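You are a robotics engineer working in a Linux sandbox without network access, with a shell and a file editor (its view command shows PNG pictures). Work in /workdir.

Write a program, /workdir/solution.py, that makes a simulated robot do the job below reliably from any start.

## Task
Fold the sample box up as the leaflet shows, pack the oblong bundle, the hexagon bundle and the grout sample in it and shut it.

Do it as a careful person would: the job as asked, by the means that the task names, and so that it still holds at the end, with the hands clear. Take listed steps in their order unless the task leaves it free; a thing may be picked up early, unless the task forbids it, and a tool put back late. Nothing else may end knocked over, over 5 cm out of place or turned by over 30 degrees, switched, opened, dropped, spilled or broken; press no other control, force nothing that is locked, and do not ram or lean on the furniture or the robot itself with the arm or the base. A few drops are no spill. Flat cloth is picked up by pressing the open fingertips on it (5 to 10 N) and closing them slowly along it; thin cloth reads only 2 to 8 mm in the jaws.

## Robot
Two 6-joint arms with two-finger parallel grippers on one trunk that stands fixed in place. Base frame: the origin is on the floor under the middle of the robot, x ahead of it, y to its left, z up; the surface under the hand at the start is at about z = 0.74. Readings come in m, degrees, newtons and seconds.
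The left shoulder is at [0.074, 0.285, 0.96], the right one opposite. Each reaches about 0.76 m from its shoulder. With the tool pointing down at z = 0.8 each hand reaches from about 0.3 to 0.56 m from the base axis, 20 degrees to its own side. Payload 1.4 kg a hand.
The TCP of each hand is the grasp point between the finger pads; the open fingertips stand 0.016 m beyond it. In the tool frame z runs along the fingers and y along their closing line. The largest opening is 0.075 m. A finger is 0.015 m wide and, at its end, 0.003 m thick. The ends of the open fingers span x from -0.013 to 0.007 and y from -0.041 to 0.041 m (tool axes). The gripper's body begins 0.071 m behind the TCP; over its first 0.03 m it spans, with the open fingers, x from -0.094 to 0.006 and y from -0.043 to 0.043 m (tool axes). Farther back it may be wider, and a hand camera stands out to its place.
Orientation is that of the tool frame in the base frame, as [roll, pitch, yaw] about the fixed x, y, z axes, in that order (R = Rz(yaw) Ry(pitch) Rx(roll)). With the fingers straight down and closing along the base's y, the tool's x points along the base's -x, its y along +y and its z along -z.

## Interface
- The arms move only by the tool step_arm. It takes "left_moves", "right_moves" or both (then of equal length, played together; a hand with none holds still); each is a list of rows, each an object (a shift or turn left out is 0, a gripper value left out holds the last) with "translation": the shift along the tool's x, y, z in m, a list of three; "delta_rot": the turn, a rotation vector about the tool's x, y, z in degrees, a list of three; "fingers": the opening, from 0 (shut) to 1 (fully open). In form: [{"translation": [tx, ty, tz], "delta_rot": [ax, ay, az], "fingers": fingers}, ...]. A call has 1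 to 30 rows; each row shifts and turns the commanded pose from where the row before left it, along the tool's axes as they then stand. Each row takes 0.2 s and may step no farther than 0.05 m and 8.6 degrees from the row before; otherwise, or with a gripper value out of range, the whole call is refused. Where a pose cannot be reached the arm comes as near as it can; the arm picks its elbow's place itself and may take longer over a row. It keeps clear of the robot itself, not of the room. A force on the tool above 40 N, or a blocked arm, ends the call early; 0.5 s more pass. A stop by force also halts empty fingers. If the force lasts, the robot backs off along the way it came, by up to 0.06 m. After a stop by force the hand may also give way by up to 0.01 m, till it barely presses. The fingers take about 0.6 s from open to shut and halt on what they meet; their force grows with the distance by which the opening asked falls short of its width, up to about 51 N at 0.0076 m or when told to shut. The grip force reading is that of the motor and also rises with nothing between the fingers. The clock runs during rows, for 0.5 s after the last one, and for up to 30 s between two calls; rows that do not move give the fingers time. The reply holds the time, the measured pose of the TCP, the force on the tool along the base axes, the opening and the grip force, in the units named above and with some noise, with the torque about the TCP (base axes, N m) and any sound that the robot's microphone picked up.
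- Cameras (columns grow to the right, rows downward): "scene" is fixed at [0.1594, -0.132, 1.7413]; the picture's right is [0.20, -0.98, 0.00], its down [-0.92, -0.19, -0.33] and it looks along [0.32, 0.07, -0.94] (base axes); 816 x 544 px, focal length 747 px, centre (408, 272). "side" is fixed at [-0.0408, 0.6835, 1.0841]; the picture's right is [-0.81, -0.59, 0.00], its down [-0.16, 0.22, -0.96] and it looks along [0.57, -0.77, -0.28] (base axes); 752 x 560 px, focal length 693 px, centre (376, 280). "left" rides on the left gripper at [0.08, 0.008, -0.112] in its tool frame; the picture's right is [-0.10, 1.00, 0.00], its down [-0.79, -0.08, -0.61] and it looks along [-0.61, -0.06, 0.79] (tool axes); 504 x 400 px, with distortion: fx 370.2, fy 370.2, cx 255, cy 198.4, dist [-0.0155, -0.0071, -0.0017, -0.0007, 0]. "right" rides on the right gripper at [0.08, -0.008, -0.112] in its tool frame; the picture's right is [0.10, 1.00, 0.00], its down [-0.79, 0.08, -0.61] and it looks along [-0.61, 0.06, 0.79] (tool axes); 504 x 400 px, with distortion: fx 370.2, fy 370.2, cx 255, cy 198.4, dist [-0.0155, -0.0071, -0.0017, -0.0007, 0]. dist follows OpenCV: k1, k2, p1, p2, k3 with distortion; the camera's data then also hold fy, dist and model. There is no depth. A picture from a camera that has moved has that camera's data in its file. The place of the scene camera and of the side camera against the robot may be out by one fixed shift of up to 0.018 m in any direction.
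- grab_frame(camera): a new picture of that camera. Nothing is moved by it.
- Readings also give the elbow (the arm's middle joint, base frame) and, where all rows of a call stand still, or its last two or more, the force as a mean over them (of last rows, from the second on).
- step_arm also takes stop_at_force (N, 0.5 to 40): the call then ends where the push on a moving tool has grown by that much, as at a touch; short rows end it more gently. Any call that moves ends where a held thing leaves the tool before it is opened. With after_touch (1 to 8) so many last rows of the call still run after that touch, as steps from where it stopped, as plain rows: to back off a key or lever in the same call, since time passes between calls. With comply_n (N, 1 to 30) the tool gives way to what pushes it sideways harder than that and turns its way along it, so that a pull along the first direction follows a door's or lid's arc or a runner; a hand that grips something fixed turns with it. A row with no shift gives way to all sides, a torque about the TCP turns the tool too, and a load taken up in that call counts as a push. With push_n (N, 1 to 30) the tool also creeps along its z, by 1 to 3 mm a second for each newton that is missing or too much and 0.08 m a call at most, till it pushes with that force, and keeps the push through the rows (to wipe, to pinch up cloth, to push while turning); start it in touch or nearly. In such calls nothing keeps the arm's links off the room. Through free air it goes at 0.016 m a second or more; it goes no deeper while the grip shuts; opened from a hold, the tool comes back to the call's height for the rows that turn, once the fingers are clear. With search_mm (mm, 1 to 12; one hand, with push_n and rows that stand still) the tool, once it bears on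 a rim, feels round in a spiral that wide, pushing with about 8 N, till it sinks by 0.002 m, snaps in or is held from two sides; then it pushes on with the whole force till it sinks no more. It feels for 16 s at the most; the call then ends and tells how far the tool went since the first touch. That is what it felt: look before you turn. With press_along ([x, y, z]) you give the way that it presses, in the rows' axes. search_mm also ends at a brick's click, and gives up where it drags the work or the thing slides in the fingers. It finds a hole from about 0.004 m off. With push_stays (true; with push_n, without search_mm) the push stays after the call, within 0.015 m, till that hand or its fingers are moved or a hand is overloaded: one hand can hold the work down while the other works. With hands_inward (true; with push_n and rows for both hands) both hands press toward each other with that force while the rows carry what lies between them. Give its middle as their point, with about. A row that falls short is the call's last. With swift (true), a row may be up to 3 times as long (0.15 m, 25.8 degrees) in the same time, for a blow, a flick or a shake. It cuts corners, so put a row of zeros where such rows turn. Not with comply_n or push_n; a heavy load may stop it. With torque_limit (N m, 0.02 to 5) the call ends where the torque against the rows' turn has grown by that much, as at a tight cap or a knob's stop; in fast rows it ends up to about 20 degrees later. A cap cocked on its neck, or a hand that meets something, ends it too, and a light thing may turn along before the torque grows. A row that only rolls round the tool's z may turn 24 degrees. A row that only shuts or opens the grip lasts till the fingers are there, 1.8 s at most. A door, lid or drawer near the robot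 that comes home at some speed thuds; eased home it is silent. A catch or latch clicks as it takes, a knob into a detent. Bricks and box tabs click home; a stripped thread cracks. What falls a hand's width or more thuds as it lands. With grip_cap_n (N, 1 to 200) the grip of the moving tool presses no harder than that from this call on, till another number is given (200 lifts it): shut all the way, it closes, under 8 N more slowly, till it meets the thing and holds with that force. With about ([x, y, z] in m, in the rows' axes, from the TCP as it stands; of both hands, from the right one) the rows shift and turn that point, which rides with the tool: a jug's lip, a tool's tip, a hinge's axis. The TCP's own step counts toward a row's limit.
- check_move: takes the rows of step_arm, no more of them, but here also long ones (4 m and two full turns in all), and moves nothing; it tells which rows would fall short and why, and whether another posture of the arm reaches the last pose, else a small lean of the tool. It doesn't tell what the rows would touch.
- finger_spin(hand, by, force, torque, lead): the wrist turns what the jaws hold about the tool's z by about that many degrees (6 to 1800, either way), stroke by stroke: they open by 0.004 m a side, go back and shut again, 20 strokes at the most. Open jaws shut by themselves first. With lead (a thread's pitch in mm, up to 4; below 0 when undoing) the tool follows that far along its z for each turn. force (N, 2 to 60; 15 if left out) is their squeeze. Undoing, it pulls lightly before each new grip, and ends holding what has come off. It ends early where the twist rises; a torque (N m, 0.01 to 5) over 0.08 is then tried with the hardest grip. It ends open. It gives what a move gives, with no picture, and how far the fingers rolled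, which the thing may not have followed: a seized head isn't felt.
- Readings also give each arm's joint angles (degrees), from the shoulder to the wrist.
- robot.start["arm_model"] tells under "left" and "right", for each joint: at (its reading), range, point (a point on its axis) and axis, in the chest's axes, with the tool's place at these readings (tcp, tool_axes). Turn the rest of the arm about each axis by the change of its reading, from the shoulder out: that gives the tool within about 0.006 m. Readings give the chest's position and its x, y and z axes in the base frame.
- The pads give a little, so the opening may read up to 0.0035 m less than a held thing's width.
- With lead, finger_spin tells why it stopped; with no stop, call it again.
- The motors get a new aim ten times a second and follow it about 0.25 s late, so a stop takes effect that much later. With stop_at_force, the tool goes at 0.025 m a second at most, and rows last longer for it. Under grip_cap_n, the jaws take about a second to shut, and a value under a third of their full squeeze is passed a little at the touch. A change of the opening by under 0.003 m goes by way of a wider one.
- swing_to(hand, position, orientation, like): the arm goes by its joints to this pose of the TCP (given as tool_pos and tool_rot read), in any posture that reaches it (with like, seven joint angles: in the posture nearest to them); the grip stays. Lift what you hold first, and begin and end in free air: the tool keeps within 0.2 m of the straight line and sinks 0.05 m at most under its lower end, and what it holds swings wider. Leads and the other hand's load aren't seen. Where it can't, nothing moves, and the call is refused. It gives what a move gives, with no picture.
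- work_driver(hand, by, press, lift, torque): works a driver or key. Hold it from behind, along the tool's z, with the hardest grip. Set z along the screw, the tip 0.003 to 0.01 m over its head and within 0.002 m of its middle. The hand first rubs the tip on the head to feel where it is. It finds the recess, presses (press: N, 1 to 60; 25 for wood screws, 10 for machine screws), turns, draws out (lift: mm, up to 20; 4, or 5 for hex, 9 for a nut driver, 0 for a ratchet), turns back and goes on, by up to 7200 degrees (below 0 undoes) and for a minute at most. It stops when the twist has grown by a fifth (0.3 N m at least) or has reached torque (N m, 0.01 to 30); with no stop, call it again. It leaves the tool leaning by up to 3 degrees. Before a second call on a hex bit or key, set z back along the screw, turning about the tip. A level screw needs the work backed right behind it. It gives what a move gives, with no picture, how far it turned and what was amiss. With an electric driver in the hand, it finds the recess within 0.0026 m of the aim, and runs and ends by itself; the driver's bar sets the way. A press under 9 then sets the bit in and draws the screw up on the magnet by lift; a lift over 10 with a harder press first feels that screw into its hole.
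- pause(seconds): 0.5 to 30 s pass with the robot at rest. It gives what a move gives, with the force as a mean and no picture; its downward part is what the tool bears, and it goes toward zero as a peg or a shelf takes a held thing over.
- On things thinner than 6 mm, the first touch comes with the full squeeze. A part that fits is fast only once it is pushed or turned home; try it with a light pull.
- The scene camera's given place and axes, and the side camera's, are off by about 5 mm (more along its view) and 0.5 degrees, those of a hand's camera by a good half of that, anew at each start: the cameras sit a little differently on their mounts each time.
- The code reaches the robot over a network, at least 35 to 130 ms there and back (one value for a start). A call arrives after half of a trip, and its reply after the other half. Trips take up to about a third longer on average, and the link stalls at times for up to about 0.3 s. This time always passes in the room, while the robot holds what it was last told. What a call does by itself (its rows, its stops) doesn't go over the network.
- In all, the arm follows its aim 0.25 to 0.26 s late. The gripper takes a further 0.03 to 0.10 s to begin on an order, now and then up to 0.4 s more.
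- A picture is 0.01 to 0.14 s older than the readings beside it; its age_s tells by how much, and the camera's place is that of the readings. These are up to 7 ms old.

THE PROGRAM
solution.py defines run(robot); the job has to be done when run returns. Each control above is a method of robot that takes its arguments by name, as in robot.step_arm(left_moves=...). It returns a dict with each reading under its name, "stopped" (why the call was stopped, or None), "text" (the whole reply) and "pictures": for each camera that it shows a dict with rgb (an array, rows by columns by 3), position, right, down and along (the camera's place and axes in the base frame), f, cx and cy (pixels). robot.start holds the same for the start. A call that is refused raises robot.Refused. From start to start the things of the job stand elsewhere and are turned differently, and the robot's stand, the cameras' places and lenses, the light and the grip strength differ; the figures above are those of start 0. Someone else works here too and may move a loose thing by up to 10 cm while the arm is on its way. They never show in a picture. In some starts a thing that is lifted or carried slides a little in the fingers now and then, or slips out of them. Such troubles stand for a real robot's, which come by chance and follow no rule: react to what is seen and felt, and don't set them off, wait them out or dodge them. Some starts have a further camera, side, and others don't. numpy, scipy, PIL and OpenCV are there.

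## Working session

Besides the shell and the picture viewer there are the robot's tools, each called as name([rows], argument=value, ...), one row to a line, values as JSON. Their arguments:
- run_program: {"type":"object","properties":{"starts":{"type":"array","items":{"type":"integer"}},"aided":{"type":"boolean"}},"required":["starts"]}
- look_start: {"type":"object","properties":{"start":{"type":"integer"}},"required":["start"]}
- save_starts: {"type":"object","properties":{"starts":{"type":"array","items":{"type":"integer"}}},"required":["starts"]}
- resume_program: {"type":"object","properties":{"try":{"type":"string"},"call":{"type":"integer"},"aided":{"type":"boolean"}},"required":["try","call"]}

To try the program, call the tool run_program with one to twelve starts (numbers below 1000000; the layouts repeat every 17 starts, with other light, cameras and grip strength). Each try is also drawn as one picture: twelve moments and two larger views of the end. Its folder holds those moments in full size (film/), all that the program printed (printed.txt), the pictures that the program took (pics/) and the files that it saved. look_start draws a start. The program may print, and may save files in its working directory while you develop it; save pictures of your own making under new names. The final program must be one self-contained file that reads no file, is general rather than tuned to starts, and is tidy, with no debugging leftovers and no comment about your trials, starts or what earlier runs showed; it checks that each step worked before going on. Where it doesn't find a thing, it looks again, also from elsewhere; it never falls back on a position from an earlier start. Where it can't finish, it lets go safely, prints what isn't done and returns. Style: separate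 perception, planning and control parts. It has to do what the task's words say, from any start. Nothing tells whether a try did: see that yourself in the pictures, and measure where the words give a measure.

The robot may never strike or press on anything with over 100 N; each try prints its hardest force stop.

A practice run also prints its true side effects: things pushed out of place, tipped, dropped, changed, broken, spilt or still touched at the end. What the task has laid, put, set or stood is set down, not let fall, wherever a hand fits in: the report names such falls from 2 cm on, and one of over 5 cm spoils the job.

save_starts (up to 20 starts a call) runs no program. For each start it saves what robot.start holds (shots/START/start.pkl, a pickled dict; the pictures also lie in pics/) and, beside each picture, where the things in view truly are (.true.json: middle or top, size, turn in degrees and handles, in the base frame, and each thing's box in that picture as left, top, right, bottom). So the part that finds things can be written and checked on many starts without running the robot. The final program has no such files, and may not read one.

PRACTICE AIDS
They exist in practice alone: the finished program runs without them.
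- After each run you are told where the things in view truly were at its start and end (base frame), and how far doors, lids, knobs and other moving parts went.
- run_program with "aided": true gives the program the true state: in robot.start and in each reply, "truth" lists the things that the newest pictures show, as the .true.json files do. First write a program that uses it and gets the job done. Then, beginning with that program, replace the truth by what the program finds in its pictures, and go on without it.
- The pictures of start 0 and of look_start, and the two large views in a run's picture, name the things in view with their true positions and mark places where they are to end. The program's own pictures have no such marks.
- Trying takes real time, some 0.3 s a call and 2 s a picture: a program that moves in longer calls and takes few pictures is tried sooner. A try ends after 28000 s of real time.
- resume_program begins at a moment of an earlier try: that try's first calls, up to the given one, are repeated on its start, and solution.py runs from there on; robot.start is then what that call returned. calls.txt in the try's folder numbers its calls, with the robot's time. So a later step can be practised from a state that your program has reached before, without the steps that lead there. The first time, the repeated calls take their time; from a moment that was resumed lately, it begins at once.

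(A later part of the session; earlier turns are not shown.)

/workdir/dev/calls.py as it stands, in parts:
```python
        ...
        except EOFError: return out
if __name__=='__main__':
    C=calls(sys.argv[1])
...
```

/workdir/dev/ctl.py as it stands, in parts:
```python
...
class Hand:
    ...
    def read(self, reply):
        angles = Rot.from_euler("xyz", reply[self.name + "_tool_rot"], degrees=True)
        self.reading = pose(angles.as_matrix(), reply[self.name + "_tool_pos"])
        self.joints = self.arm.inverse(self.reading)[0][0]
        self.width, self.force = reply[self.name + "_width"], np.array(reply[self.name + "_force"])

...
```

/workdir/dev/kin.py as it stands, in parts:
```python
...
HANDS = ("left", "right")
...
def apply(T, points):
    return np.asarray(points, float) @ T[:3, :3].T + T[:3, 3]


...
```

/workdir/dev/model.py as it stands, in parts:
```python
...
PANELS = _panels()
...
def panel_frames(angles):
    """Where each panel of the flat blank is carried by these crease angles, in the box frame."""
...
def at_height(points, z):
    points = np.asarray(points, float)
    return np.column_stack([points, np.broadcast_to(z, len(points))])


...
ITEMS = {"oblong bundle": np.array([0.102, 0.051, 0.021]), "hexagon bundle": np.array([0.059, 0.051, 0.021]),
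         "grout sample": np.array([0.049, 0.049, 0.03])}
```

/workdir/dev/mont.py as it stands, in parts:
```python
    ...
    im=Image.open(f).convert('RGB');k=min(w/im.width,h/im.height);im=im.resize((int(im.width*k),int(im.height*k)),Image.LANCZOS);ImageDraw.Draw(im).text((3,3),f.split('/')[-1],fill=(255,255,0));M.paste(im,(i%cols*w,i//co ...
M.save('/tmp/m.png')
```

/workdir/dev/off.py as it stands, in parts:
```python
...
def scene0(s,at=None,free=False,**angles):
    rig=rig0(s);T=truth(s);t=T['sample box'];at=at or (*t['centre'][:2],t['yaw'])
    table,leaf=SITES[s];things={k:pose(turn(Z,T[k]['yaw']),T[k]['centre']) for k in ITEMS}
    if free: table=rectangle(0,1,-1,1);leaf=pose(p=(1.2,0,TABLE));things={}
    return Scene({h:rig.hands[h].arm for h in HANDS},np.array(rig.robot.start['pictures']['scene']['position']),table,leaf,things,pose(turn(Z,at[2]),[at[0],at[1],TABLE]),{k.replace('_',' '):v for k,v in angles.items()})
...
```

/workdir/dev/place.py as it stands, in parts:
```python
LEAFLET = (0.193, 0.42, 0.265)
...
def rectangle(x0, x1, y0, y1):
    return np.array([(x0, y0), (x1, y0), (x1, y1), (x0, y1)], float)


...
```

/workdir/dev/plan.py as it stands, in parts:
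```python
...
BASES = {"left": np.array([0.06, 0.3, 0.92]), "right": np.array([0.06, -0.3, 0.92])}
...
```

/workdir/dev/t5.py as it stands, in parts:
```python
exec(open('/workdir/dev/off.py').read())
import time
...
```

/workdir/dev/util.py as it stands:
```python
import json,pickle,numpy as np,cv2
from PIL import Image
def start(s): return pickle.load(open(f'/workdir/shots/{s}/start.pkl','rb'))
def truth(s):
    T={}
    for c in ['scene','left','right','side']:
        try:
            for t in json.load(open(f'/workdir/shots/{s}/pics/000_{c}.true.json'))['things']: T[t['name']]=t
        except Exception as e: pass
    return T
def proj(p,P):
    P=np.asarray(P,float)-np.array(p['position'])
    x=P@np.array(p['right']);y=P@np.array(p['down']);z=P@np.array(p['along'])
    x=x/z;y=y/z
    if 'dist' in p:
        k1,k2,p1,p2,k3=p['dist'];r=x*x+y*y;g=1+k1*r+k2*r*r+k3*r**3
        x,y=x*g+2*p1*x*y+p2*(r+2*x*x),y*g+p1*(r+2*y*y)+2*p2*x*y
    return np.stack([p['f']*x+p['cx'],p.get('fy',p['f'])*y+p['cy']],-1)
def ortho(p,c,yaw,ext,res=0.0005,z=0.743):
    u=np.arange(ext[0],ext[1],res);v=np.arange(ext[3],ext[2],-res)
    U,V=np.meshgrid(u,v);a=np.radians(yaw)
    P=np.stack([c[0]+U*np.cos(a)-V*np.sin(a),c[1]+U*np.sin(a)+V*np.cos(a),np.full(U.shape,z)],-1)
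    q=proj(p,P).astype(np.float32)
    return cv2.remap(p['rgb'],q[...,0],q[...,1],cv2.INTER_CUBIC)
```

run_program(starts=[0,17,34], aided=true)

```text
start 0: the program ran to its end; ended at 253 s after 180 calls; force stops 0; side effects: sample box back is still touched; picture: runs/030_start0/film.png
truly, at the start (base frame, m): sample box middle [0.415, -0.011, 0.741], turned 27.0 degrees; oblong bundle middle [0.444, -0.365, 0.75], turned -12.0 degrees; sample box inside top [0.415, -0.009, 0.743], turned 27.0 degrees; hexagon bundle middle [0.358, -0.232, 0.75], turned 76.0 degrees; grout sample middle [0.57, -0.247, 0.755], turned -47.0 degrees; sample box left back ear middle [0.263, 0.033, 0.741], turned to 0.0 degrees (shut 90.0, open 0.0); sample box back wall middle [0.368, 0.085, 0.741], turned to -0.0 degrees (shut 90.0, open 0.0); sample box left lid wing middle [0.225, 0.132, 0.741], turned to 0.0 degrees (shut 90.0, open 0.0); sample box left side middle [0.311, -0.063, 0.741], turned to 0.0 degrees (shut 90.0, open 0.0); sample box lid middle [0.322, 0.177, 0.741], turned to -0.0 degrees (shut 90.0, open 0.0); sample box left front ear middle [0.359, -0.159, 0.741], turned to -0.0 degrees (shut 90.0, open 0.0); sample box right back ear middle [0.472, 0.137, 0.741], turned to 0.0 degrees (shut 90.0, open 0.0); sample box lid flap middle [0.278, 0.264, 0.741], turned to 0.0 degrees (shut 90.0, open 0.0); sample box right lid wing middle [0.416, 0.227, 0.741], turned to 0.0 degrees (shut 90.0, open 0.0); sample box front wall middle [0.463, -0.107, 0.741], turned to -0.0 degrees (shut 90.0, open 0.0); sample box right side middle [0.52, 0.042, 0.741], turned to 0.0 degrees (shut 90.0, open 0.0)
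truly, at the end (base frame, m): sample box middle [0.422, -0.005, 0.742], turned 30.0 degrees; oblong bundle middle [0.444, -0.365, 0.75], turned -12.0 degrees; sample box inside top [0.421, -0.004, 0.743], turned 30.0 degrees; hexagon bundle middle [0.358, -0.232, 0.75], turned 76.0 degrees; grout sample middle [0.57, -0.247, 0.755], turned -47.0 degrees; sample box back wall middle [0.368, 0.087, 0.741], turned to 0.0 degrees (shut 90.0, open 0.0); sample box right back ear middle [0.456, 0.138, 0.765], turned to -10.6 degrees (shut 90.0, open 0.0); sample box right front ear middle [0.523, -0.042, 0.773], turned to 81.7 degrees (shut 90.0, open 0.0); sample box right side middle [0.506, 0.044, 0.767], turned to 77.6 degrees (shut 90.0, open 0.0); sample box lid middle [0.316, 0.175, 0.741], turned to 0.0 degrees (shut 90.0, open 0.0); sample box right lid wing middle [0.407, 0.232, 0.742], turned to 0.1 degrees (shut 90.0, open 0.0); sample box left back ear middle [0.277, 0.034, 0.763], turned to 0.1 degrees (shut 90.0, open 0.0); sample box front wall middle [0.476, -0.098, 0.742], turned to -0.0 degrees (shut 90.0, open 0.0); sample box wall top middle [0.49, -0.123, 0.742], turned to 0.3 degrees (shut 90.0, open 0.0); sample box left side middle [0.331, -0.058, 0.763], turned to 57.2 degrees (shut 90.0, open 0.0); sample box inner wall middle [0.505, -0.147, 0.742], turned to 0.2 degrees (shut 90.0, open 0.0)
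truly, parts that move: sample box left back ear turns from 90 (shut) to 0 (open) degrees: 0 at the start, 0 to 0.1 on the way, 0.1 at the end; sample box back wall turns from 90 (shut) to 0 (open) degrees: -0 at the start, -0 to 2.6 on the way, 0 at the end; sample box left lid wing turns from 90 (shut) to 0 (open) degrees: 0 at the start, 0 to 0 on the way, 0 at the end; sample box left side turns from 90 (shut) to 0 (open) degrees: 0 at the start, 0 to 110 on the way, 57.2 at the end; sample box lid turns from 90 (shut) to 0 (open) degrees: -0 at the start, -0.2 to -0 on the way, 0 at the end; sample box left front ear turns from 90 (shut) to 0 (open) degrees: -0 at the start, -0 to -0 on the way, -0 at the end; sample box right back ear turns from 90 (shut) to 0 (open) degrees: 0 at the start, -24.3 to 0.1 on the way, -10.6 at the end; sample box lid flap turns from 90 (shut) to 0 (open) degrees: 0 at the start, 0 to 0 on the way, 0 at the end

start 17: the program crashed; ended at 438 s after 373 calls; force stops 0; side effects: sample box inner is still touched; picture: runs/030_start17/film.png
truly, at the start (base frame, m): sample box middle [0.415, -0.011, 0.741], turned 27.0 degrees; oblong bundle middle [0.444, -0.365, 0.75], turned -12.0 degrees; sample box inside top [0.415, -0.009, 0.743], turned 27.0 degrees; hexagon bundle middle [0.358, -0.232, 0.75], turned 76.0 degrees; grout sample middle [0.57, -0.247, 0.755], turned -47.0 degrees; sample box left back ear middle [0.263, 0.033, 0.741], turned to 0.0 degrees (shut 90.0, open 0.0); sample box left front ear middle [0.359, -0.159, 0.741], turned to -0.0 degrees (shut 90.0, open 0.0); sample box left lid wing middle [0.225, 0.132, 0.741], turned to 0.0 degrees (shut 90.0, open 0.0); sample box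 back wall middle [0.368, 0.085, 0.741], turned to -0.0 degrees (shut 90.0, open 0.0); sample box left side middle [0.311, -0.063, 0.741], turned to 0.0 degrees (shut 90.0, open 0.0); sample box lid middle [0.322, 0.177, 0.741], turned to -0.0 degrees (shut 90.0, open 0.0); sample box inner wall middle [0.489, -0.158, 0.741], turned to -0.0 degrees (shut 90.0, open 0.0); sample box lid flap middle [0.278, 0.264, 0.741], turned to 0.0 degrees (shut 90.0, open 0.0); sample box wall top middle [0.476, -0.132, 0.741], turned to -0.0 degrees (shut 90.0, open 0.0); sample box right back ear middle [0.472, 0.137, 0.741], turned to 0.0 degrees (shut 90.0, open 0.0); sample box right lid wing middle [0.416, 0.227, 0.741], turned to 0.0 degrees (shut 90.0, open 0.0)
truly, at the end (base frame, m): sample box middle [0.406, 0.005, 0.741], turned 29.0 degrees; oblong bundle middle [0.444, -0.365, 0.75], turned -12.0 degrees; sample box inside top [0.406, 0.007, 0.743], turned 29.0 degrees; hexagon bundle middle [0.358, -0.232, 0.75], turned 76.0 degrees; grout sample middle [0.57, -0.247, 0.755], turned -47.0 degrees; sample box inner wall middle [0.435, -0.047, 0.815], turned to 10.9 degrees (shut 90.0, open 0.0); sample box wall top middle [0.445, -0.065, 0.795], turned to 37.1 degrees (shut 90.0, open 0.0); sample box front wall middle [0.446, -0.067, 0.767], turned to 89.3 degrees (shut 90.0, open 0.0); sample box left front ear middle [0.382, -0.094, 0.773], turned to 95.9 degrees (shut 90.0, open 0.0); sample box left back ear middle [0.27, 0.052, 0.766], turned to -1.0 degrees (shut 90.0, open 0.0); sample box right front ear middle [0.503, -0.029, 0.773], turned to 95.3 degrees (shut 90.0, open 0.0); sample box back wall middle [0.355, 0.099, 0.741], turned to 0.0 degrees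 (shut 90.0, open 0.0); sample box left side middle [0.321, -0.041, 0.766], turned to 76.7 degrees (shut 90.0, open 0.0); sample box right side middle [0.492, 0.051, 0.767], turned to 77.4 degrees (shut 90.0, open 0.0); sample box lid middle [0.307, 0.189, 0.742], turned to -0.0 degrees (shut 90.0, open 0.0); sample box left lid wing middle [0.211, 0.141, 0.742], turned to 0.0 degrees (shut 90.0, open 0.0)
truly, parts that move: sample box left back ear turns from 90 (shut) to 0 (open) degrees: 0 at the start, -11.8 to 0.1 on the way, -1 at the end; sample box left front ear turns from 90 (shut) to 0 (open) degrees: -0 at the start, -11.8 to 146.9 on the way, 95.9 at the end; sample box left lid wing turns from 90 (shut) to 0 (open) degrees: 0 at the start, 0 to 0 on the way, 0 at the end; sample box back wall turns from 90 (shut) to 0 (open) degrees: -0 at the start, -0 to 2.3 on the way, 0 at the end; sample box left side turns from 90 (shut) to 0 (open) degrees: 0 at the start, 0 to 140.3 on the way, 76.7 at the end; sample box lid turns from 90 (shut) to 0 (open) degrees: -0 at the start, -0.3 to -0 on the way, -0 at the end; sample box inner wall turns from 90 (shut) to 0 (open) degrees: -0 at the start, -0 to 22.1 on the way, 10.9 at the end; sample box lid flap turns from 90 (shut) to 0 (open) degrees: 0 at the start, 0 to 0 on the way, 0 at the end
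Traceback (most recent call last):
  File "solution.py", line 1809, in run
    j.attempt(j.roll_front) or j.attempt(j.roll_front)
                               ~~~~~~~~~^^^^^^^^^^^^^^
  File "solution.py", line 1794, in attempt
    try: f(*a);s.save();return True
         ~^^^^
  File "solution.py", line 1645, in roll_front
    cost, worker, holder = plan_roll(self.scene())
                           ~~~~~~~~~^^^^^^^^^^^^^^
  File "solution.py", line 1122, in plan_roll
    stations = [stations[i] for i in (0, 0, -11, -8, -6, -4, -1)]
                ~~~~~~~~^^^
IndexError: list index out of range

start 34: the program crashed; ended at 390 s after 291 calls; force stops 0; side effects: sample box inner is still touched; picture: runs/030_start34/film.png
truly, at the start (base frame, m): sample box middle [0.415, -0.011, 0.741], turned 27.0 degrees; oblong bundle middle [0.444, -0.365, 0.75], turned -12.0 degrees; sample box inside top [0.415, -0.009, 0.743], turned 27.0 degrees; hexagon bundle middle [0.358, -0.232, 0.75], turned 76.0 degrees; grout sample middle [0.57, -0.247, 0.755], turned -47.0 degrees; sample box left back ear middle [0.263, 0.033, 0.741], turned to 0.0 degrees (shut 90.0, open 0.0); sample box left side middle [0.311, -0.063, 0.741], turned to 0.0 degrees (shut 90.0, open 0.0); sample box back wall middle [0.368, 0.085, 0.741], turned to -0.0 degrees (shut 90.0, open 0.0); sample box left lid wing middle [0.225, 0.132, 0.741], turned to 0.0 degrees (shut 90.0, open 0.0); sample box lid middle [0.322, 0.177, 0.741], turned to -0.0 degrees (shut 90.0, open 0.0); sample box left front ear middle [0.359, -0.159, 0.741], turned to -0.0 degrees (shut 90.0, open 0.0); sample box front wall middle [0.463, -0.107, 0.741], turned to -0.0 degrees (shut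 90.0, open 0.0); sample box right back ear middle [0.472, 0.137, 0.741], turned to 0.0 degrees (shut 90.0, open 0.0); sample box right side middle [0.52, 0.042, 0.741], turned to 0.0 degrees (shut 90.0, open 0.0); sample box wall top middle [0.476, -0.132, 0.741], turned to -0.0 degrees (shut 90.0, open 0.0); sample box lid flap middle [0.278, 0.264, 0.741], turned to 0.0 degrees (shut 90.0, open 0.0)
truly, at the end (base frame, m): sample box middle [0.412, -0.002, 0.741], turned 28.0 degrees; oblong bundle middle [0.444, -0.365, 0.75], turned -12.0 degrees; sample box inside top [0.411, -0.001, 0.743], turned 28.0 degrees; hexagon bundle middle [0.358, -0.232, 0.75], turned 76.0 degrees; grout sample middle [0.57, -0.247, 0.755], turned -47.0 degrees; sample box inner wall middle [0.441, -0.056, 0.814], turned to 14.4 degrees (shut 90.0, open 0.0); sample box wall top middle [0.451, -0.075, 0.795], turned to 37.9 degrees (shut 90.0, open 0.0); sample box front wall middle [0.451, -0.075, 0.767], turned to 87.2 degrees (shut 90.0, open 0.0); sample box left front ear middle [0.391, -0.103, 0.771], turned to 90.0 degrees (shut 90.0, open 0.0); sample box back wall middle [0.361, 0.092, 0.741], turned to 0.0 degrees (shut 90.0, open 0.0); sample box right front ear middle [0.508, -0.04, 0.771], turned to 90.0 degrees (shut 90.0, open 0.0); sample box left back ear middle [0.277, 0.046, 0.767], turned to -0.9 degrees (shut 90.0, open 0.0); sample box left side middle [0.328, -0.048, 0.767], turned to 81.2 degrees (shut 90.0, open 0.0); sample box right back ear middle [0.449, 0.139, 0.766], turned to -9.0 degrees (shut 90.0, open 0.0); sample box right side middle [0.496, 0.043, 0.767], turned to 81.2 degrees (shut 90.0, open 0.0); sample box lid middle [0.313, 0.182,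 0.741], turned to -0.0 degrees (shut 90.0, open 0.0)
truly, parts that move: sample box left back ear turns from 90 (shut) to 0 (open) degrees: 0 at the start, -12.3 to 0.1 on the way, -0.9 at the end; sample box left side turns from 90 (shut) to 0 (open) degrees: 0 at the start, 0 to 140.5 on the way, 81.2 at the end; sample box back wall turns from 90 (shut) to 0 (open) degrees: -0 at the start, -0 to 1.7 on the way, 0 at the end; sample box left lid wing turns from 90 (shut) to 0 (open) degrees: 0 at the start, 0 to 0 on the way, 0 at the end; sample box lid turns from 90 (shut) to 0 (open) degrees: -0 at the start, -0.3 to -0 on the way, -0 at the end; sample box left front ear turns from 90 (shut) to 0 (open) degrees: -0 at the start, -12.3 to 150.8 on the way, 90 at the end; sample box front wall turns from 90 (shut) to 0 (open) degrees: -0 at the start, -2.9 to 94 on the way, 87.2 at the end; sample box right back ear turns from 90 (shut) to 0 (open) degrees: 0 at the start, -21.3 to 0.2 on the way, -9 at the end
Traceback (most recent call last):
  File "solution.py", line 1809, in run
    j.attempt(j.roll_front) or j.attempt(j.roll_front)
                               ~~~~~~~~~^^^^^^^^^^^^^^
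  File "solution.py", line 1794, in attempt
    try: f(*a);s.save();return True
         ~^^^^
  File "solution.py", line 1645, in roll_front
    cost, worker, holder = plan_roll(self.scene())
                           ~~~~~~~~~^^^^^^^^^^^^^^
  File "solution.py", line 1122, in plan_roll
    stations = [stations[i] for i in (0, 0, -11, -8, -6, -4, -1)]
                ~~~~~~~~^^^
IndexError: list index out of range
```

```bash
cd /workdir; for s in 0 17 34; do echo == $s; grep -v ' LOOK' runs/030_start$s/log.txt | grep -v CKPT | cut -c1-175; done
```

```text
== 0
PLAN lift near 0.00 l c=0.00 at=[-72.  55.   3.] tilt=3 az=-180 x=90 | -
PLAN near 0.64 r c=0.24 at=0.0 tilt=16 az=-158 x=92 | l c=0.07 at=[25. 60.  3.] tilt=12 az=30 x=149
  CHECK over [0.421, -0.01, 0.741] 28.0 near=91  l: w=0.0 g=36.2 miss=[ 0.  -1.7  5.1] Fz=11.5 r: w=0.0 g=35.8 miss=[9.2 2.9 5.9] Fz=-1.1
PLAN near 0.67 r c=0.23 at=0.0 tilt=16 az=-158 x=92 | l c=0.07 at=[25. 60.  3.] tilt=12 az=30 x=149
  CHECK over [0.425, -0.008, 0.741] 30.0 near=99  l: w=0.0 g=35.9 miss=[ 1.9 -2.2  5. ] Fz=10.9 r: w=0.0 g=35.8 miss=[15.1  3.9  9.2] Fz=0.5
REST {'near': 58}
PLAN lift far 0.00 l c=0.64 at=[72. 55.  3.] tilt=8 az=67 x=90 | -
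PLAN far 0.63 l c=0.53 at=55.0 tilt=32 az=68 x=174 | r c=0.00 at=[-25.  30.   3.] tilt=0 az=-180 x=120
  CHECK over [0.428, -0.008, 0.741] 30.0 far=144 fbe=-20 ffe=-20 near=57  l: w=0.0 g=36.0 miss=[-5.8 -4.9 -2.1] Fz=9.5 r: w=0.0 g=35.7 miss=[ 3.4  0.3 -1.9] Fz=14.7
REST {'near': 57, 'far': 86, 'ffe': -11, 'fbe': -11}
PLAN far front ear 7.21 r c=6.18 at=122.0 tilt=24 az=180 x=90 | l c=0.07 at=[ 50. 100.   3.] tilt=12 az=150 x=-179
  CHECK over [0.426, -0.008, 0.742] 30.0 far=78 fbe=-11 ffe=145 near=57  l: w=0.0 g=36.8 miss=[ 3.5 -3.2  2.8] Fz=11.1 r: w=0.0 g=35.5 miss=[-1.7 -0.8 -1.6] Fz=1.5
  >> 176 None ['right hand out of reach, approached as far as the arm can: row 6 (row 6: the arm would meet the other arm; short by 0.02 m and 0.0 degrees)']
TROUBLE a move was stopped: out of reach
  >> 178 None ['left hand out of reach, approached as far as the arm can: row 4 (row 4: the arm would meet the other arm; short by 0.01 m and 0.0 degrees)']
BEFORE ROLL 180 {'near': 57, 'far': 78, 'ffe': 82, 'fbe': -11}
== 17
PLAN lift near 0.00 l c=0.00 at=[-72.  55.   3.] tilt=3 az=-180 x=90 | -
PLAN lift near 0.00 l c=0.00 at=[-72.  55.   3.] tilt=3 az=-180 x=90 | -
PLAN near 0.64 r c=0.24 at=0.0 tilt=16 az=-158 x=92 | l c=0.07 at=[25. 60.  3.] tilt=12 az=30 x=149
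  CHECK over [0.425, -0.008, 0.741] 28.0 near=139 nbe=-10 nfe=-10  l: w=0.0 g=37.3 miss=[ 0.9 -1.   4.6] Fz=12.6 r: w=0.2 g=35.0 miss=[10.2  3.8 -2.5] Fz=12.6
REST {'near': 83}
PLAN lift far 0.00 l c=0.82 at=[72. 55.  3.] tilt=8 az=67 x=90 | -
PLAN lift far 0.00 l c=0.95 at=[72. 55.  3.] tilt=8 az=67 x=90 | -
PLAN far 0.66 l c=0.56 at=55.0 tilt=32 az=68 x=174 | r c=0.00 at=[-25.  30.   3.] tilt=0 az=-180 x=120
  CHECK over [0.422, -0.008, 0.741] 28.0 far=143 fbe=-18 ffe=-18 near=83  l: w=0.1 g=36.5 miss=[-5.1 -3.7 -1.9] Fz=10.0 r: w=0.2 g=35.6 miss=[ 1.   0.6 -1.9] Fz=14.5
REST {'near': 83, 'far': 86, 'ffe': -9, 'fbe': -9}
PLAN near front ear 1.83 r c=1.36 at=-108.0 tilt=24 az=-158 x=112 | l c=0.07 at=[50. 20.  3.] tilt=12 az=120 x=120
  CHECK over [0.422, -0.008, 0.741] 28.0 far=86 fbe=-9 ffe=-9 near=78 nfe=147  l: w=0.1 g=36.1 miss=[ 3.4 -1.8  3.6] Fz=11.4 r: w=0.2 g=35.2 miss=[1.7 0.4 2.3] Fz=-0.5
  CHECK straight [0.422, -0.008, 0.741] 28.0 far=86 fbe=-9 ffe=-9 near=92 nfe=84  l: w=0.1 g=36.6 miss=[ 5.6 -1.8  3.9] Fz=10.4 r: w=0.2 g=35.1 miss=[-1.1  1.8 -2.4] Fz=0.7
PLAN far front ear 6.87 r c=5.83 at=122.0 tilt=24 az=180 x=90 | l c=0.07 at=[ 50. 100.   3.] tilt=12 az=150 x=-179
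  CHECK over [0.42, -0.008, 0.742] 28.0 far=76 fbe=-9 ffe=146 nfe=84  l: w=0.1 g=36.8 miss=[ 1.9 -2.9  2.7] Fz=11.1 r: w=0.2 g=34.7 miss=[-1.6 -0.9 -3.3] Fz=0.5
  >> 193 None ['right hand out of reach, approached as far as the arm can: row 6 (row 6: the arm would meet the other arm; short by 0.023 m and 0.0 degrees)']
TROUBLE a move was stopped: out of reach
  >> 195 None ['left hand out of reach, approached as far as the arm can: row 4 (row 4: the arm would meet the other arm; short by 0.005 m and 0.0 degrees)']
BEFORE ROLL 197 {'near': 84, 'nfe': 84, 'far': 76, 'ffe': 84, 'fbe': -9}
PLAN lift front 0.00 r c=1.40 at=[ -15. -118.    3.] tilt=8 az=-157 x=180 | -
PLAN front 0.14 r c=0.14 at=-15.0 tilt=8 az=-112 x=90 | l c=0.00 at=[-25.  60.   3.] tilt=0 az=-180 x=-150
  CHECK over [0.41, 0.001, 0.741] 28.0 far=76 fbe=-9 ffe=85 front=74 inner=13 near=82 nfe=87 top=19  l: w=0.1 g=36.2 miss=[  7.4 -17.    2.3] Fz=14.0
PLAN roll 0.21 r c=0.14 at=-15.0 tilt=26 az=-124 x=175 | l c=0.00 at=[-40.  60.   3.] tilt=0 az=-180 x=180
   251 9/186 at -18 -148 56 FF [-0.   0.2 -0.1] miss 3 2 9 w65 | 42 11 8 82 84 nan 84
   254 9/186 at -18 -148 57 FF [-0.4  0.   1.3] miss 3 2 8 w65 | 42 11 8 82 84 nan 84
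   257 10/186 at -17 -146 61 FF [-0.7 -0.1  2.6] miss 2 1 5 w65 | 43 11 8 82 84 nan 84
   260 16/186 at -16 -140 66 FF [-0.7  0.3  2.6] miss 1 1 3 w65 | 47 11 8 82 84 nan 84
   263 25/186 at -16 -131 72 FF [-0.7  0.6  2.6] miss 1 -2 2 w65 | 52 12 8 82 84 nan 84
   266 34/186 at -17 -123 74 FF [-0.7  0.8  2.5] miss 2 -2 4 w65 | 55 13 10 82 84 nan 84
   269 41/186 at -17 -116 77 FF [-0.7  1.   2.5] miss 2 -3 4 w65 | 60 13 10 82 84 nan 84
   272 46/186 at -17 -110 80 FF [-0.7  1.1  2.4] miss 2 -4 5 w65 | 65 13 10 82 84 nan 84
   275 51/186 at -17 -107 82 FF [-0.7  1.2  2.3] miss 2 -3 4 w65 | 66 13 10 82 85 nan 84
   278 56/186 at -17 -102 85 FF [-0.7  1.3  2.2] miss 2 -4 4 w65 | 70 13 10 82 86 nan 84
   281 62/186 at -17 -100 84 FF [-0.6  1.   1.6] miss 2 0 6 w65 | 72 13 10 82 86 nan 84
   284 67/186 at -17 -95 84 FF [-0.6  1.   1.4] miss 2 0 6 w65 | 76 13 10 82 87 nan 85
   287 71/186 at -17 -91 84 FF [-0.6  1.   1.2] miss 2 1 7 w65 | 78 13 10 82 87 nan 86
   290 75/186 at -17 -88 85 FF [-0.6  0.9  1.1] miss 2 1 6 w65 | 80 13 10 82 88 nan 87
   293 78/186 at -17 -84 85 FF [-0.6  1.   1. ] miss 2 1 7 w65 | 83 13 10 82 88 nan 88
   296 82/186 at -18 -81 85 FF [-0.6  0.9  0.8] miss 3 1 6 w65 | 86 13 10 82 89 nan 88
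   299 86/186 at -18 -77 85 FF [-0.7  0.7  0.9] miss 3 1 6 w65 | 88 14 10 82 89 nan 89
   302 89/186 at -18 -75 84 FF [-0.7  0.4  0.7] miss 3 3 7 w65 | 90 14 10 82 90 nan 91
   305 92/186 at -18 -74 84 FF [-0.6  0.3  0.6] miss 3 5 6 w65 | 90 14 10 82 91 nan 92
   308 94/186 at -18 -72 83 FF [-0.6  0.5  0.5] miss 3 4 6 w65 | 91 15 10 82 92 nan 93
   311 95/186 at -18 -71 83 FF [-0.6  0.6  0.5] miss 3 5 7 w65 | 91 17 11 82 93 nan 93
   314 97/186 at -18 -69 82 FF [-0.5  0.7  0.4] miss 3 4 7 w65 | 91 18 12 81 97 nan 94
   317 98/186 at -18 -69 82 FF [-0.5  0.8  0.3] miss 3 5 7 w65 | 91 18 12 81 97 nan 94
   320 98/186 at -18 -68 82 FF [-0.7  1.1  1.1] miss 3 4 6 w65 | 92 18 12 81 99 nan 95
   323 100/186 at -18 -68 82 FF [-0.6  0.8  1.1] miss 3 6 6 w65 | 92 18 12 81 99 nan 95
   326 101/186 at -18 -68 82 FF [-0.5  0.8  1. ] miss 3 7 5 w65 | 92 18 12 81 100 nan 96
   329 103/186 at -18 -67 82 FF [-0.4  1.   0.8] miss 3 7 5 w65 | 92 19 13 81 102 nan 97
   332 104/186 at -18 -65 81 FF [-0.3  1.3  0.5] miss 3 6 5 w65 | 92 20 13 81 106 nan 100
   335 106/186 at -18 -62 80 FF [-0.3  1.4  0.2] miss 3 5 5 w65 | 93 23 15 81 109 nan 102
   338 109/186 at -18 -60 78 FF [-0.3  1.4 -0.1] miss 3 5 5 w65 | 93 26 17 81 112 nan 103
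   341 111/186 at -18 -59 77 FF [-0.3  1.3 -0.3] miss 3 6 4 w65 | 94 27 18 81 116 nan 105
   344 114/186 at -18 -58 76 FF [-0.3  1.7 -0.2] miss 3 6 3 w65 | 94 28 18 80 118 nan 107
   347 118/186 at -18 -55 74 FF [-0.2  1.9 -0.6] miss 3 6 2 w65 | 95 32 19 79 122 nan 111
   350 122/186 at -18 -53 72 FF [-0.1  1.9 -1.3] miss 3 6 -0 w65 | 95 36 19 78 123 nan 117
   353 127/186 at -18 -50 67 FF [ 0.1  2.1 -2.1] miss 3 4 -0 w65 | 96 45 19 76 122 nan 120
   356 135/186 at -18 -49 65 FF [ 0.2  2.2 -2.7] miss 3 3 -5 w61 | 96 50 19 76 122 76 124
   358 139/186 at -18 -48 64 FF [ 0.5  2.8 -3.7] miss 3 2 -9 w57 | 97 51 19 76 123 76 126
   360 139/186 at -18 -48 63 FF [ 0.8  2.9 -5.6] miss 3 2 -8 w57 | 97 52 19 76 124 76 125
   362 140/186 at -18 -49 62 FF [ 1.   2.9 -7.2] miss 3 3 -8 w57 | 97 52 19 77 124 76 126
   364 141/186 at -18 -49 62 FF [ 1.1  2.9 -8.9] miss 3 4 -8 w57 | 97 53 19 77 125 76 126
   366 141/186 at -18 -49 61 FF [  1.2   2.9 -10.6] miss 3 4 -8 w57 | 97 53 19 77 125 76 126
   368 142/186 at -18 -50 60 FF [  1.2   3.  -12.4] miss 3 4 -7 w57 | 96 54 19 77 126 77 127
TROUBLE the card does not give
== 34
PLAN lift near 0.00 l c=0.00 at=[-72.  55.   3.] tilt=3 az=-180 x=90 | -
PLAN lift near 0.00 l c=0.00 at=[-72.  55.   3.] tilt=3 az=-180 x=90 | -
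PLAN near 0.64 r c=0.24 at=0.0 tilt=16 az=-158 x=92 | l c=0.07 at=[25. 60.  3.] tilt=12 az=30 x=149
  CHECK over [0.423, -0.008, 0.741] 28.0 near=140 nbe=-10 nfe=-10  l: w=0.0 g=34.7 miss=[ 1.2 -0.9  5.1] Fz=10.5 r: w=0.0 g=38.8 miss=[ 9.8  2.1 -3.1] Fz=12.7
REST {'near': 84}
PLAN lift far 0.00 l c=0.79 at=[72. 55.  3.] tilt=8 az=67 x=90 | -
PLAN far 0.70 l c=0.60 at=55.0 tilt=32 az=68 x=174 | r c=0.00 at=[-25.  30.   3.] tilt=0 az=-180 x=120
  CHECK over [0.424, -0.008, 0.741] 28.0 far=143 fbe=-18 ffe=-18 near=83  l: w=0.0 g=38.8 miss=[-5.1 -3.7 -1.5] Fz=9.0 r: w=0.0 g=39.3 miss=[ 0.9 -0.4 -2.3] Fz=14.4
REST {'near': 83, 'far': 86, 'ffe': -9, 'fbe': -9}
PLAN near front ear 1.78 r c=1.31 at=-108.0 tilt=24 az=-158 x=112 | l c=0.07 at=[50. 20.  3.] tilt=12 az=120 x=120
  CHECK over [0.424, -0.008, 0.741] 28.0 far=86 fbe=-9 ffe=-9 near=77 nfe=147  l: w=0.0 g=39.1 miss=[ 2.4 -2.1  4. ] Fz=10.9 r: w=0.0 g=39.1 miss=[ 3.  -0.3  1.5] Fz=-0.4
  CHECK straight [0.424, -0.008, 0.741] 28.0 far=86 fbe=-9 ffe=-9 near=92 nfe=85  l: w=0.0 g=39.3 miss=[ 4.2 -1.3  4.1] Fz=10.9 r: w=0.0 g=39.5 miss=[-1.  -0.4 -1.4] Fz=1.5
PLAN far front ear 6.89 r c=5.85 at=122.0 tilt=24 az=180 x=90 | l c=0.07 at=[ 50. 100.   3.] tilt=12 az=150 x=-179
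  CHECK over [0.422, -0.008, 0.742] 28.0 far=77 fbe=-9 ffe=146 nfe=85  l: w=0.0 g=39.2 miss=[ 2.3 -3.9  2.9] Fz=10.5 r: w=0.0 g=39.1 miss=[-0.9 -0.7 -1.9] Fz=1.4
  >> 181 None ['right hand out of reach, approached as far as the arm can: row 6 (row 6: the arm would meet the other arm; short by 0.024 m and 0.0 degrees)']
TROUBLE a move was stopped: out of reach
  >> 183 None ['left hand out of reach, approached as far as the arm can: row 5 (row 5: the arm would meet the other arm; short by 0.02 m and 0.0 degrees)']
BEFORE ROLL 185 {'near': 84, 'nfe': 85, 'far': 77, 'ffe': 82, 'fbe': -9}
PLAN lift front 0.00 r c=1.31 at=[ -15. -118.    3.] tilt=8 az=-157 x=180 | -
PLAN front 0.14 r c=0.14 at=-15.0 tilt=8 az=-112 x=90 | l c=0.00 at=[-25.  60.   3.] tilt=0 az=-180 x=-150
  CHECK over [0.413, -0.004, 0.741] 28.0 far=77 fbe=-9 ffe=85 front=73 inner=17 near=83 nfe=86 top=19  l: w=0.0 g=39.4 miss=[-0.4 -6.4  2.1] Fz=11.8
PLAN roll 0.19 r c=0.14 at=-15.0 tilt=26 az=-124 x=175 | l c=0.00 at=[-20.  60.   3.] tilt=0 az=-180 x=-150
   238 9/190 at -17 -150 55 FF [ 0.   0.2 -0.1] miss 2 2 7 w64 | 38 11 11 83 85 77 82
   240 12/190 at -17 -147 59 FF [-0.2  0.2  0.8] miss 2 1 5 w64 | 40 11 11 83 85 77 82
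   242 17/190 at -18 -142 62 FF [-0.4  0.3  1.5] miss 3 1 5 w64 | 43 11 11 83 85 77 82
   244 24/190 at -15 -135 68 FF [-0.5  0.3  2. ] miss 0 -0 2 w64 | 47 11 11 83 85 77 82
   246 33/190 at -16 -128 73 FF [-0.6  0.5  2.1] miss 1 0 2 w64 | 52 12 11 83 85 77 82
   248 42/190 at -17 -120 78 FF [-0.6  0.6  2.1] miss 2 -0 2 w64 | 57 12 12 83 85 77 82
   250 51/190 at -17 -113 80 FF [-0.7  0.8  2.2] miss 2 0 5 w64 | 61 13 12 83 85 77 82
   252 58/190 at -16 -106 84 FF [-0.7  1.1  2.2] miss 1 -1 4 w64 | 67 13 12 83 85 77 83
   254 65/190 at -16 -101 85 FF [-0.6  1.1  1.6] miss 1 1 4 w64 | 70 13 12 83 86 77 84
   256 72/190 at -17 -93 87 FF [-0.6  1.2  1.3] miss 2 1 4 w64 | 75 14 12 82 87 77 85
   258 80/190 at -17 -84 87 FF [-0.6  1.3  1. ] miss 2 -1 4 w64 | 81 14 12 82 88 77 87
   260 87/190 at -17 -78 87 FF [-0.6  1.3  0.7] miss 2 0 4 w64 | 85 14 12 82 89 77 88
   262 95/190 at -17 -70 86 FF [-0.7  1.2  0.5] miss 2 -0 4 w64 | 91 14 13 82 91 77 92
   264 103/190 at -17 -66 85 FF [-0.7  1.   0.1] miss 2 3 4 w64 | 91 18 16 82 93 77 94
   266 109/190 at -17 -62 82 FF [-0.7  1.2 -0.1] miss 2 4 3 w64 | 92 22 19 82 102 77 96
   268 115/190 at -18 -58 79 FF [-0.7  1.3 -0.5] miss 3 5 2 w64 | 93 25 21 82 109 77 101
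   270 120/190 at -18 -56 78 FF [-0.7  1.5 -1.1] miss 3 6 -1 w64 | 93 27 22 82 115 77 103
   272 125/190 at -18 -52 74 FF [-0.4  2.  -2. ] miss 3 5 -1 w64 | 94 35 23 81 120 77 105
   274 131/190 at -18 -50 69 FF [-0.3  2.1 -2.8] miss 3 3 -2 w64 | 94 44 23 80 120 78 109
   276 139/190 at -18 -49 66 FF [-0.1  2.2 -3.6] miss 3 3 -6 w61 | 94 49 24 80 116 79 111
   278 142/190 at -18 -49 63 FF [ 0.3  2.9 -4.8] miss 3 4 -7 w61 | 94 52 25 80 114 80 112
   280 143/190 at -18 -48 63 FF [ 0.6  3.  -6.4] miss 3 3 -8 w57 | 94 54 25 80 116 80 119
   282 144/190 at -18 -49 62 FF [ 0.8  3.  -7.9] miss 3 3 -8 w57 | 94 54 25 81 116 80 118
   284 145/190 at -18 -49 61 FF [ 1.   3.  -9.6] miss 3 4 -8 w58 | 94 55 25 81 116 80 118
   286 145/190 at -18 -49 61 FF [  1.1   3.  -11.4] miss 3 4 -8 w58 | 94 56 25 81 116 81 119
TROUBLE the card does not give
```

```bash
cd /workdir; cat > dev/draw.py <<'E'
exec(open('/workdir/dev/off.py').read())
def panel(sc,title,boxes=None,S=330):
    im=np.full((330,380,3),255,np.uint8)
    P=lambda p:np.int32(np.stack([190-(np.array(p)[...,1]-0.05)*S,320-np.array(p)[...,0]*S],-1))
    cv2.fillPoly(im,[P(sc.table)],(250,225,200))
    cv2.fillPoly(im,[P(apply(sc.leaflet,at_height(rectangle(0,LEAFLET[0],-.21,.21),0)))],(150,150,150))
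    cv2.fillPoly(im,[P(rectangle(-.1,.172,-.45,.45))],(90,90,90))
    for k,(B,ang) in enumerate(boxes or [(sc.box,sc.angles)]):
        F=panel_frames(ang)
        for n,(*_,ring) in PANELS.items(): cv2.polylines(im,[P(apply(B@F[n],at_height(ring,0)))],True,[(0,90,180),(0,0,255),(200,0,200),(200,100,0),(0,0,0),(0,200,200)][k%6])
    for n,T in sc.things.items():
        a,b=ITEMS[n][:2]/2;cv2.fillPoly(im,[P(apply(T,at_height(rectangle(-a,a,-b,b),0)))],(0,140,0))
    for h in HANDS: cv2.circle(im,tuple(P(BASES[h]).tolist()),int(.48*S),(0,0,0))
    cv2.putText(im,title,(4,14),0,.5,(0,0,255));return im
def sheet(ims,cols=5):
    ims=ims+[np.zeros_like(ims[0])]*(-len(ims)%cols);cv2.imwrite('/tmp/m.png',np.vstack([np.hstack(ims[i:i+cols]) for i in range(0,len(ims),cols)]))
if __name__=='__main__': sheet([panel(scene0(s),str(s)) for s in range(17)])
E
python3 dev/draw.py
```

```text
(no output)
```

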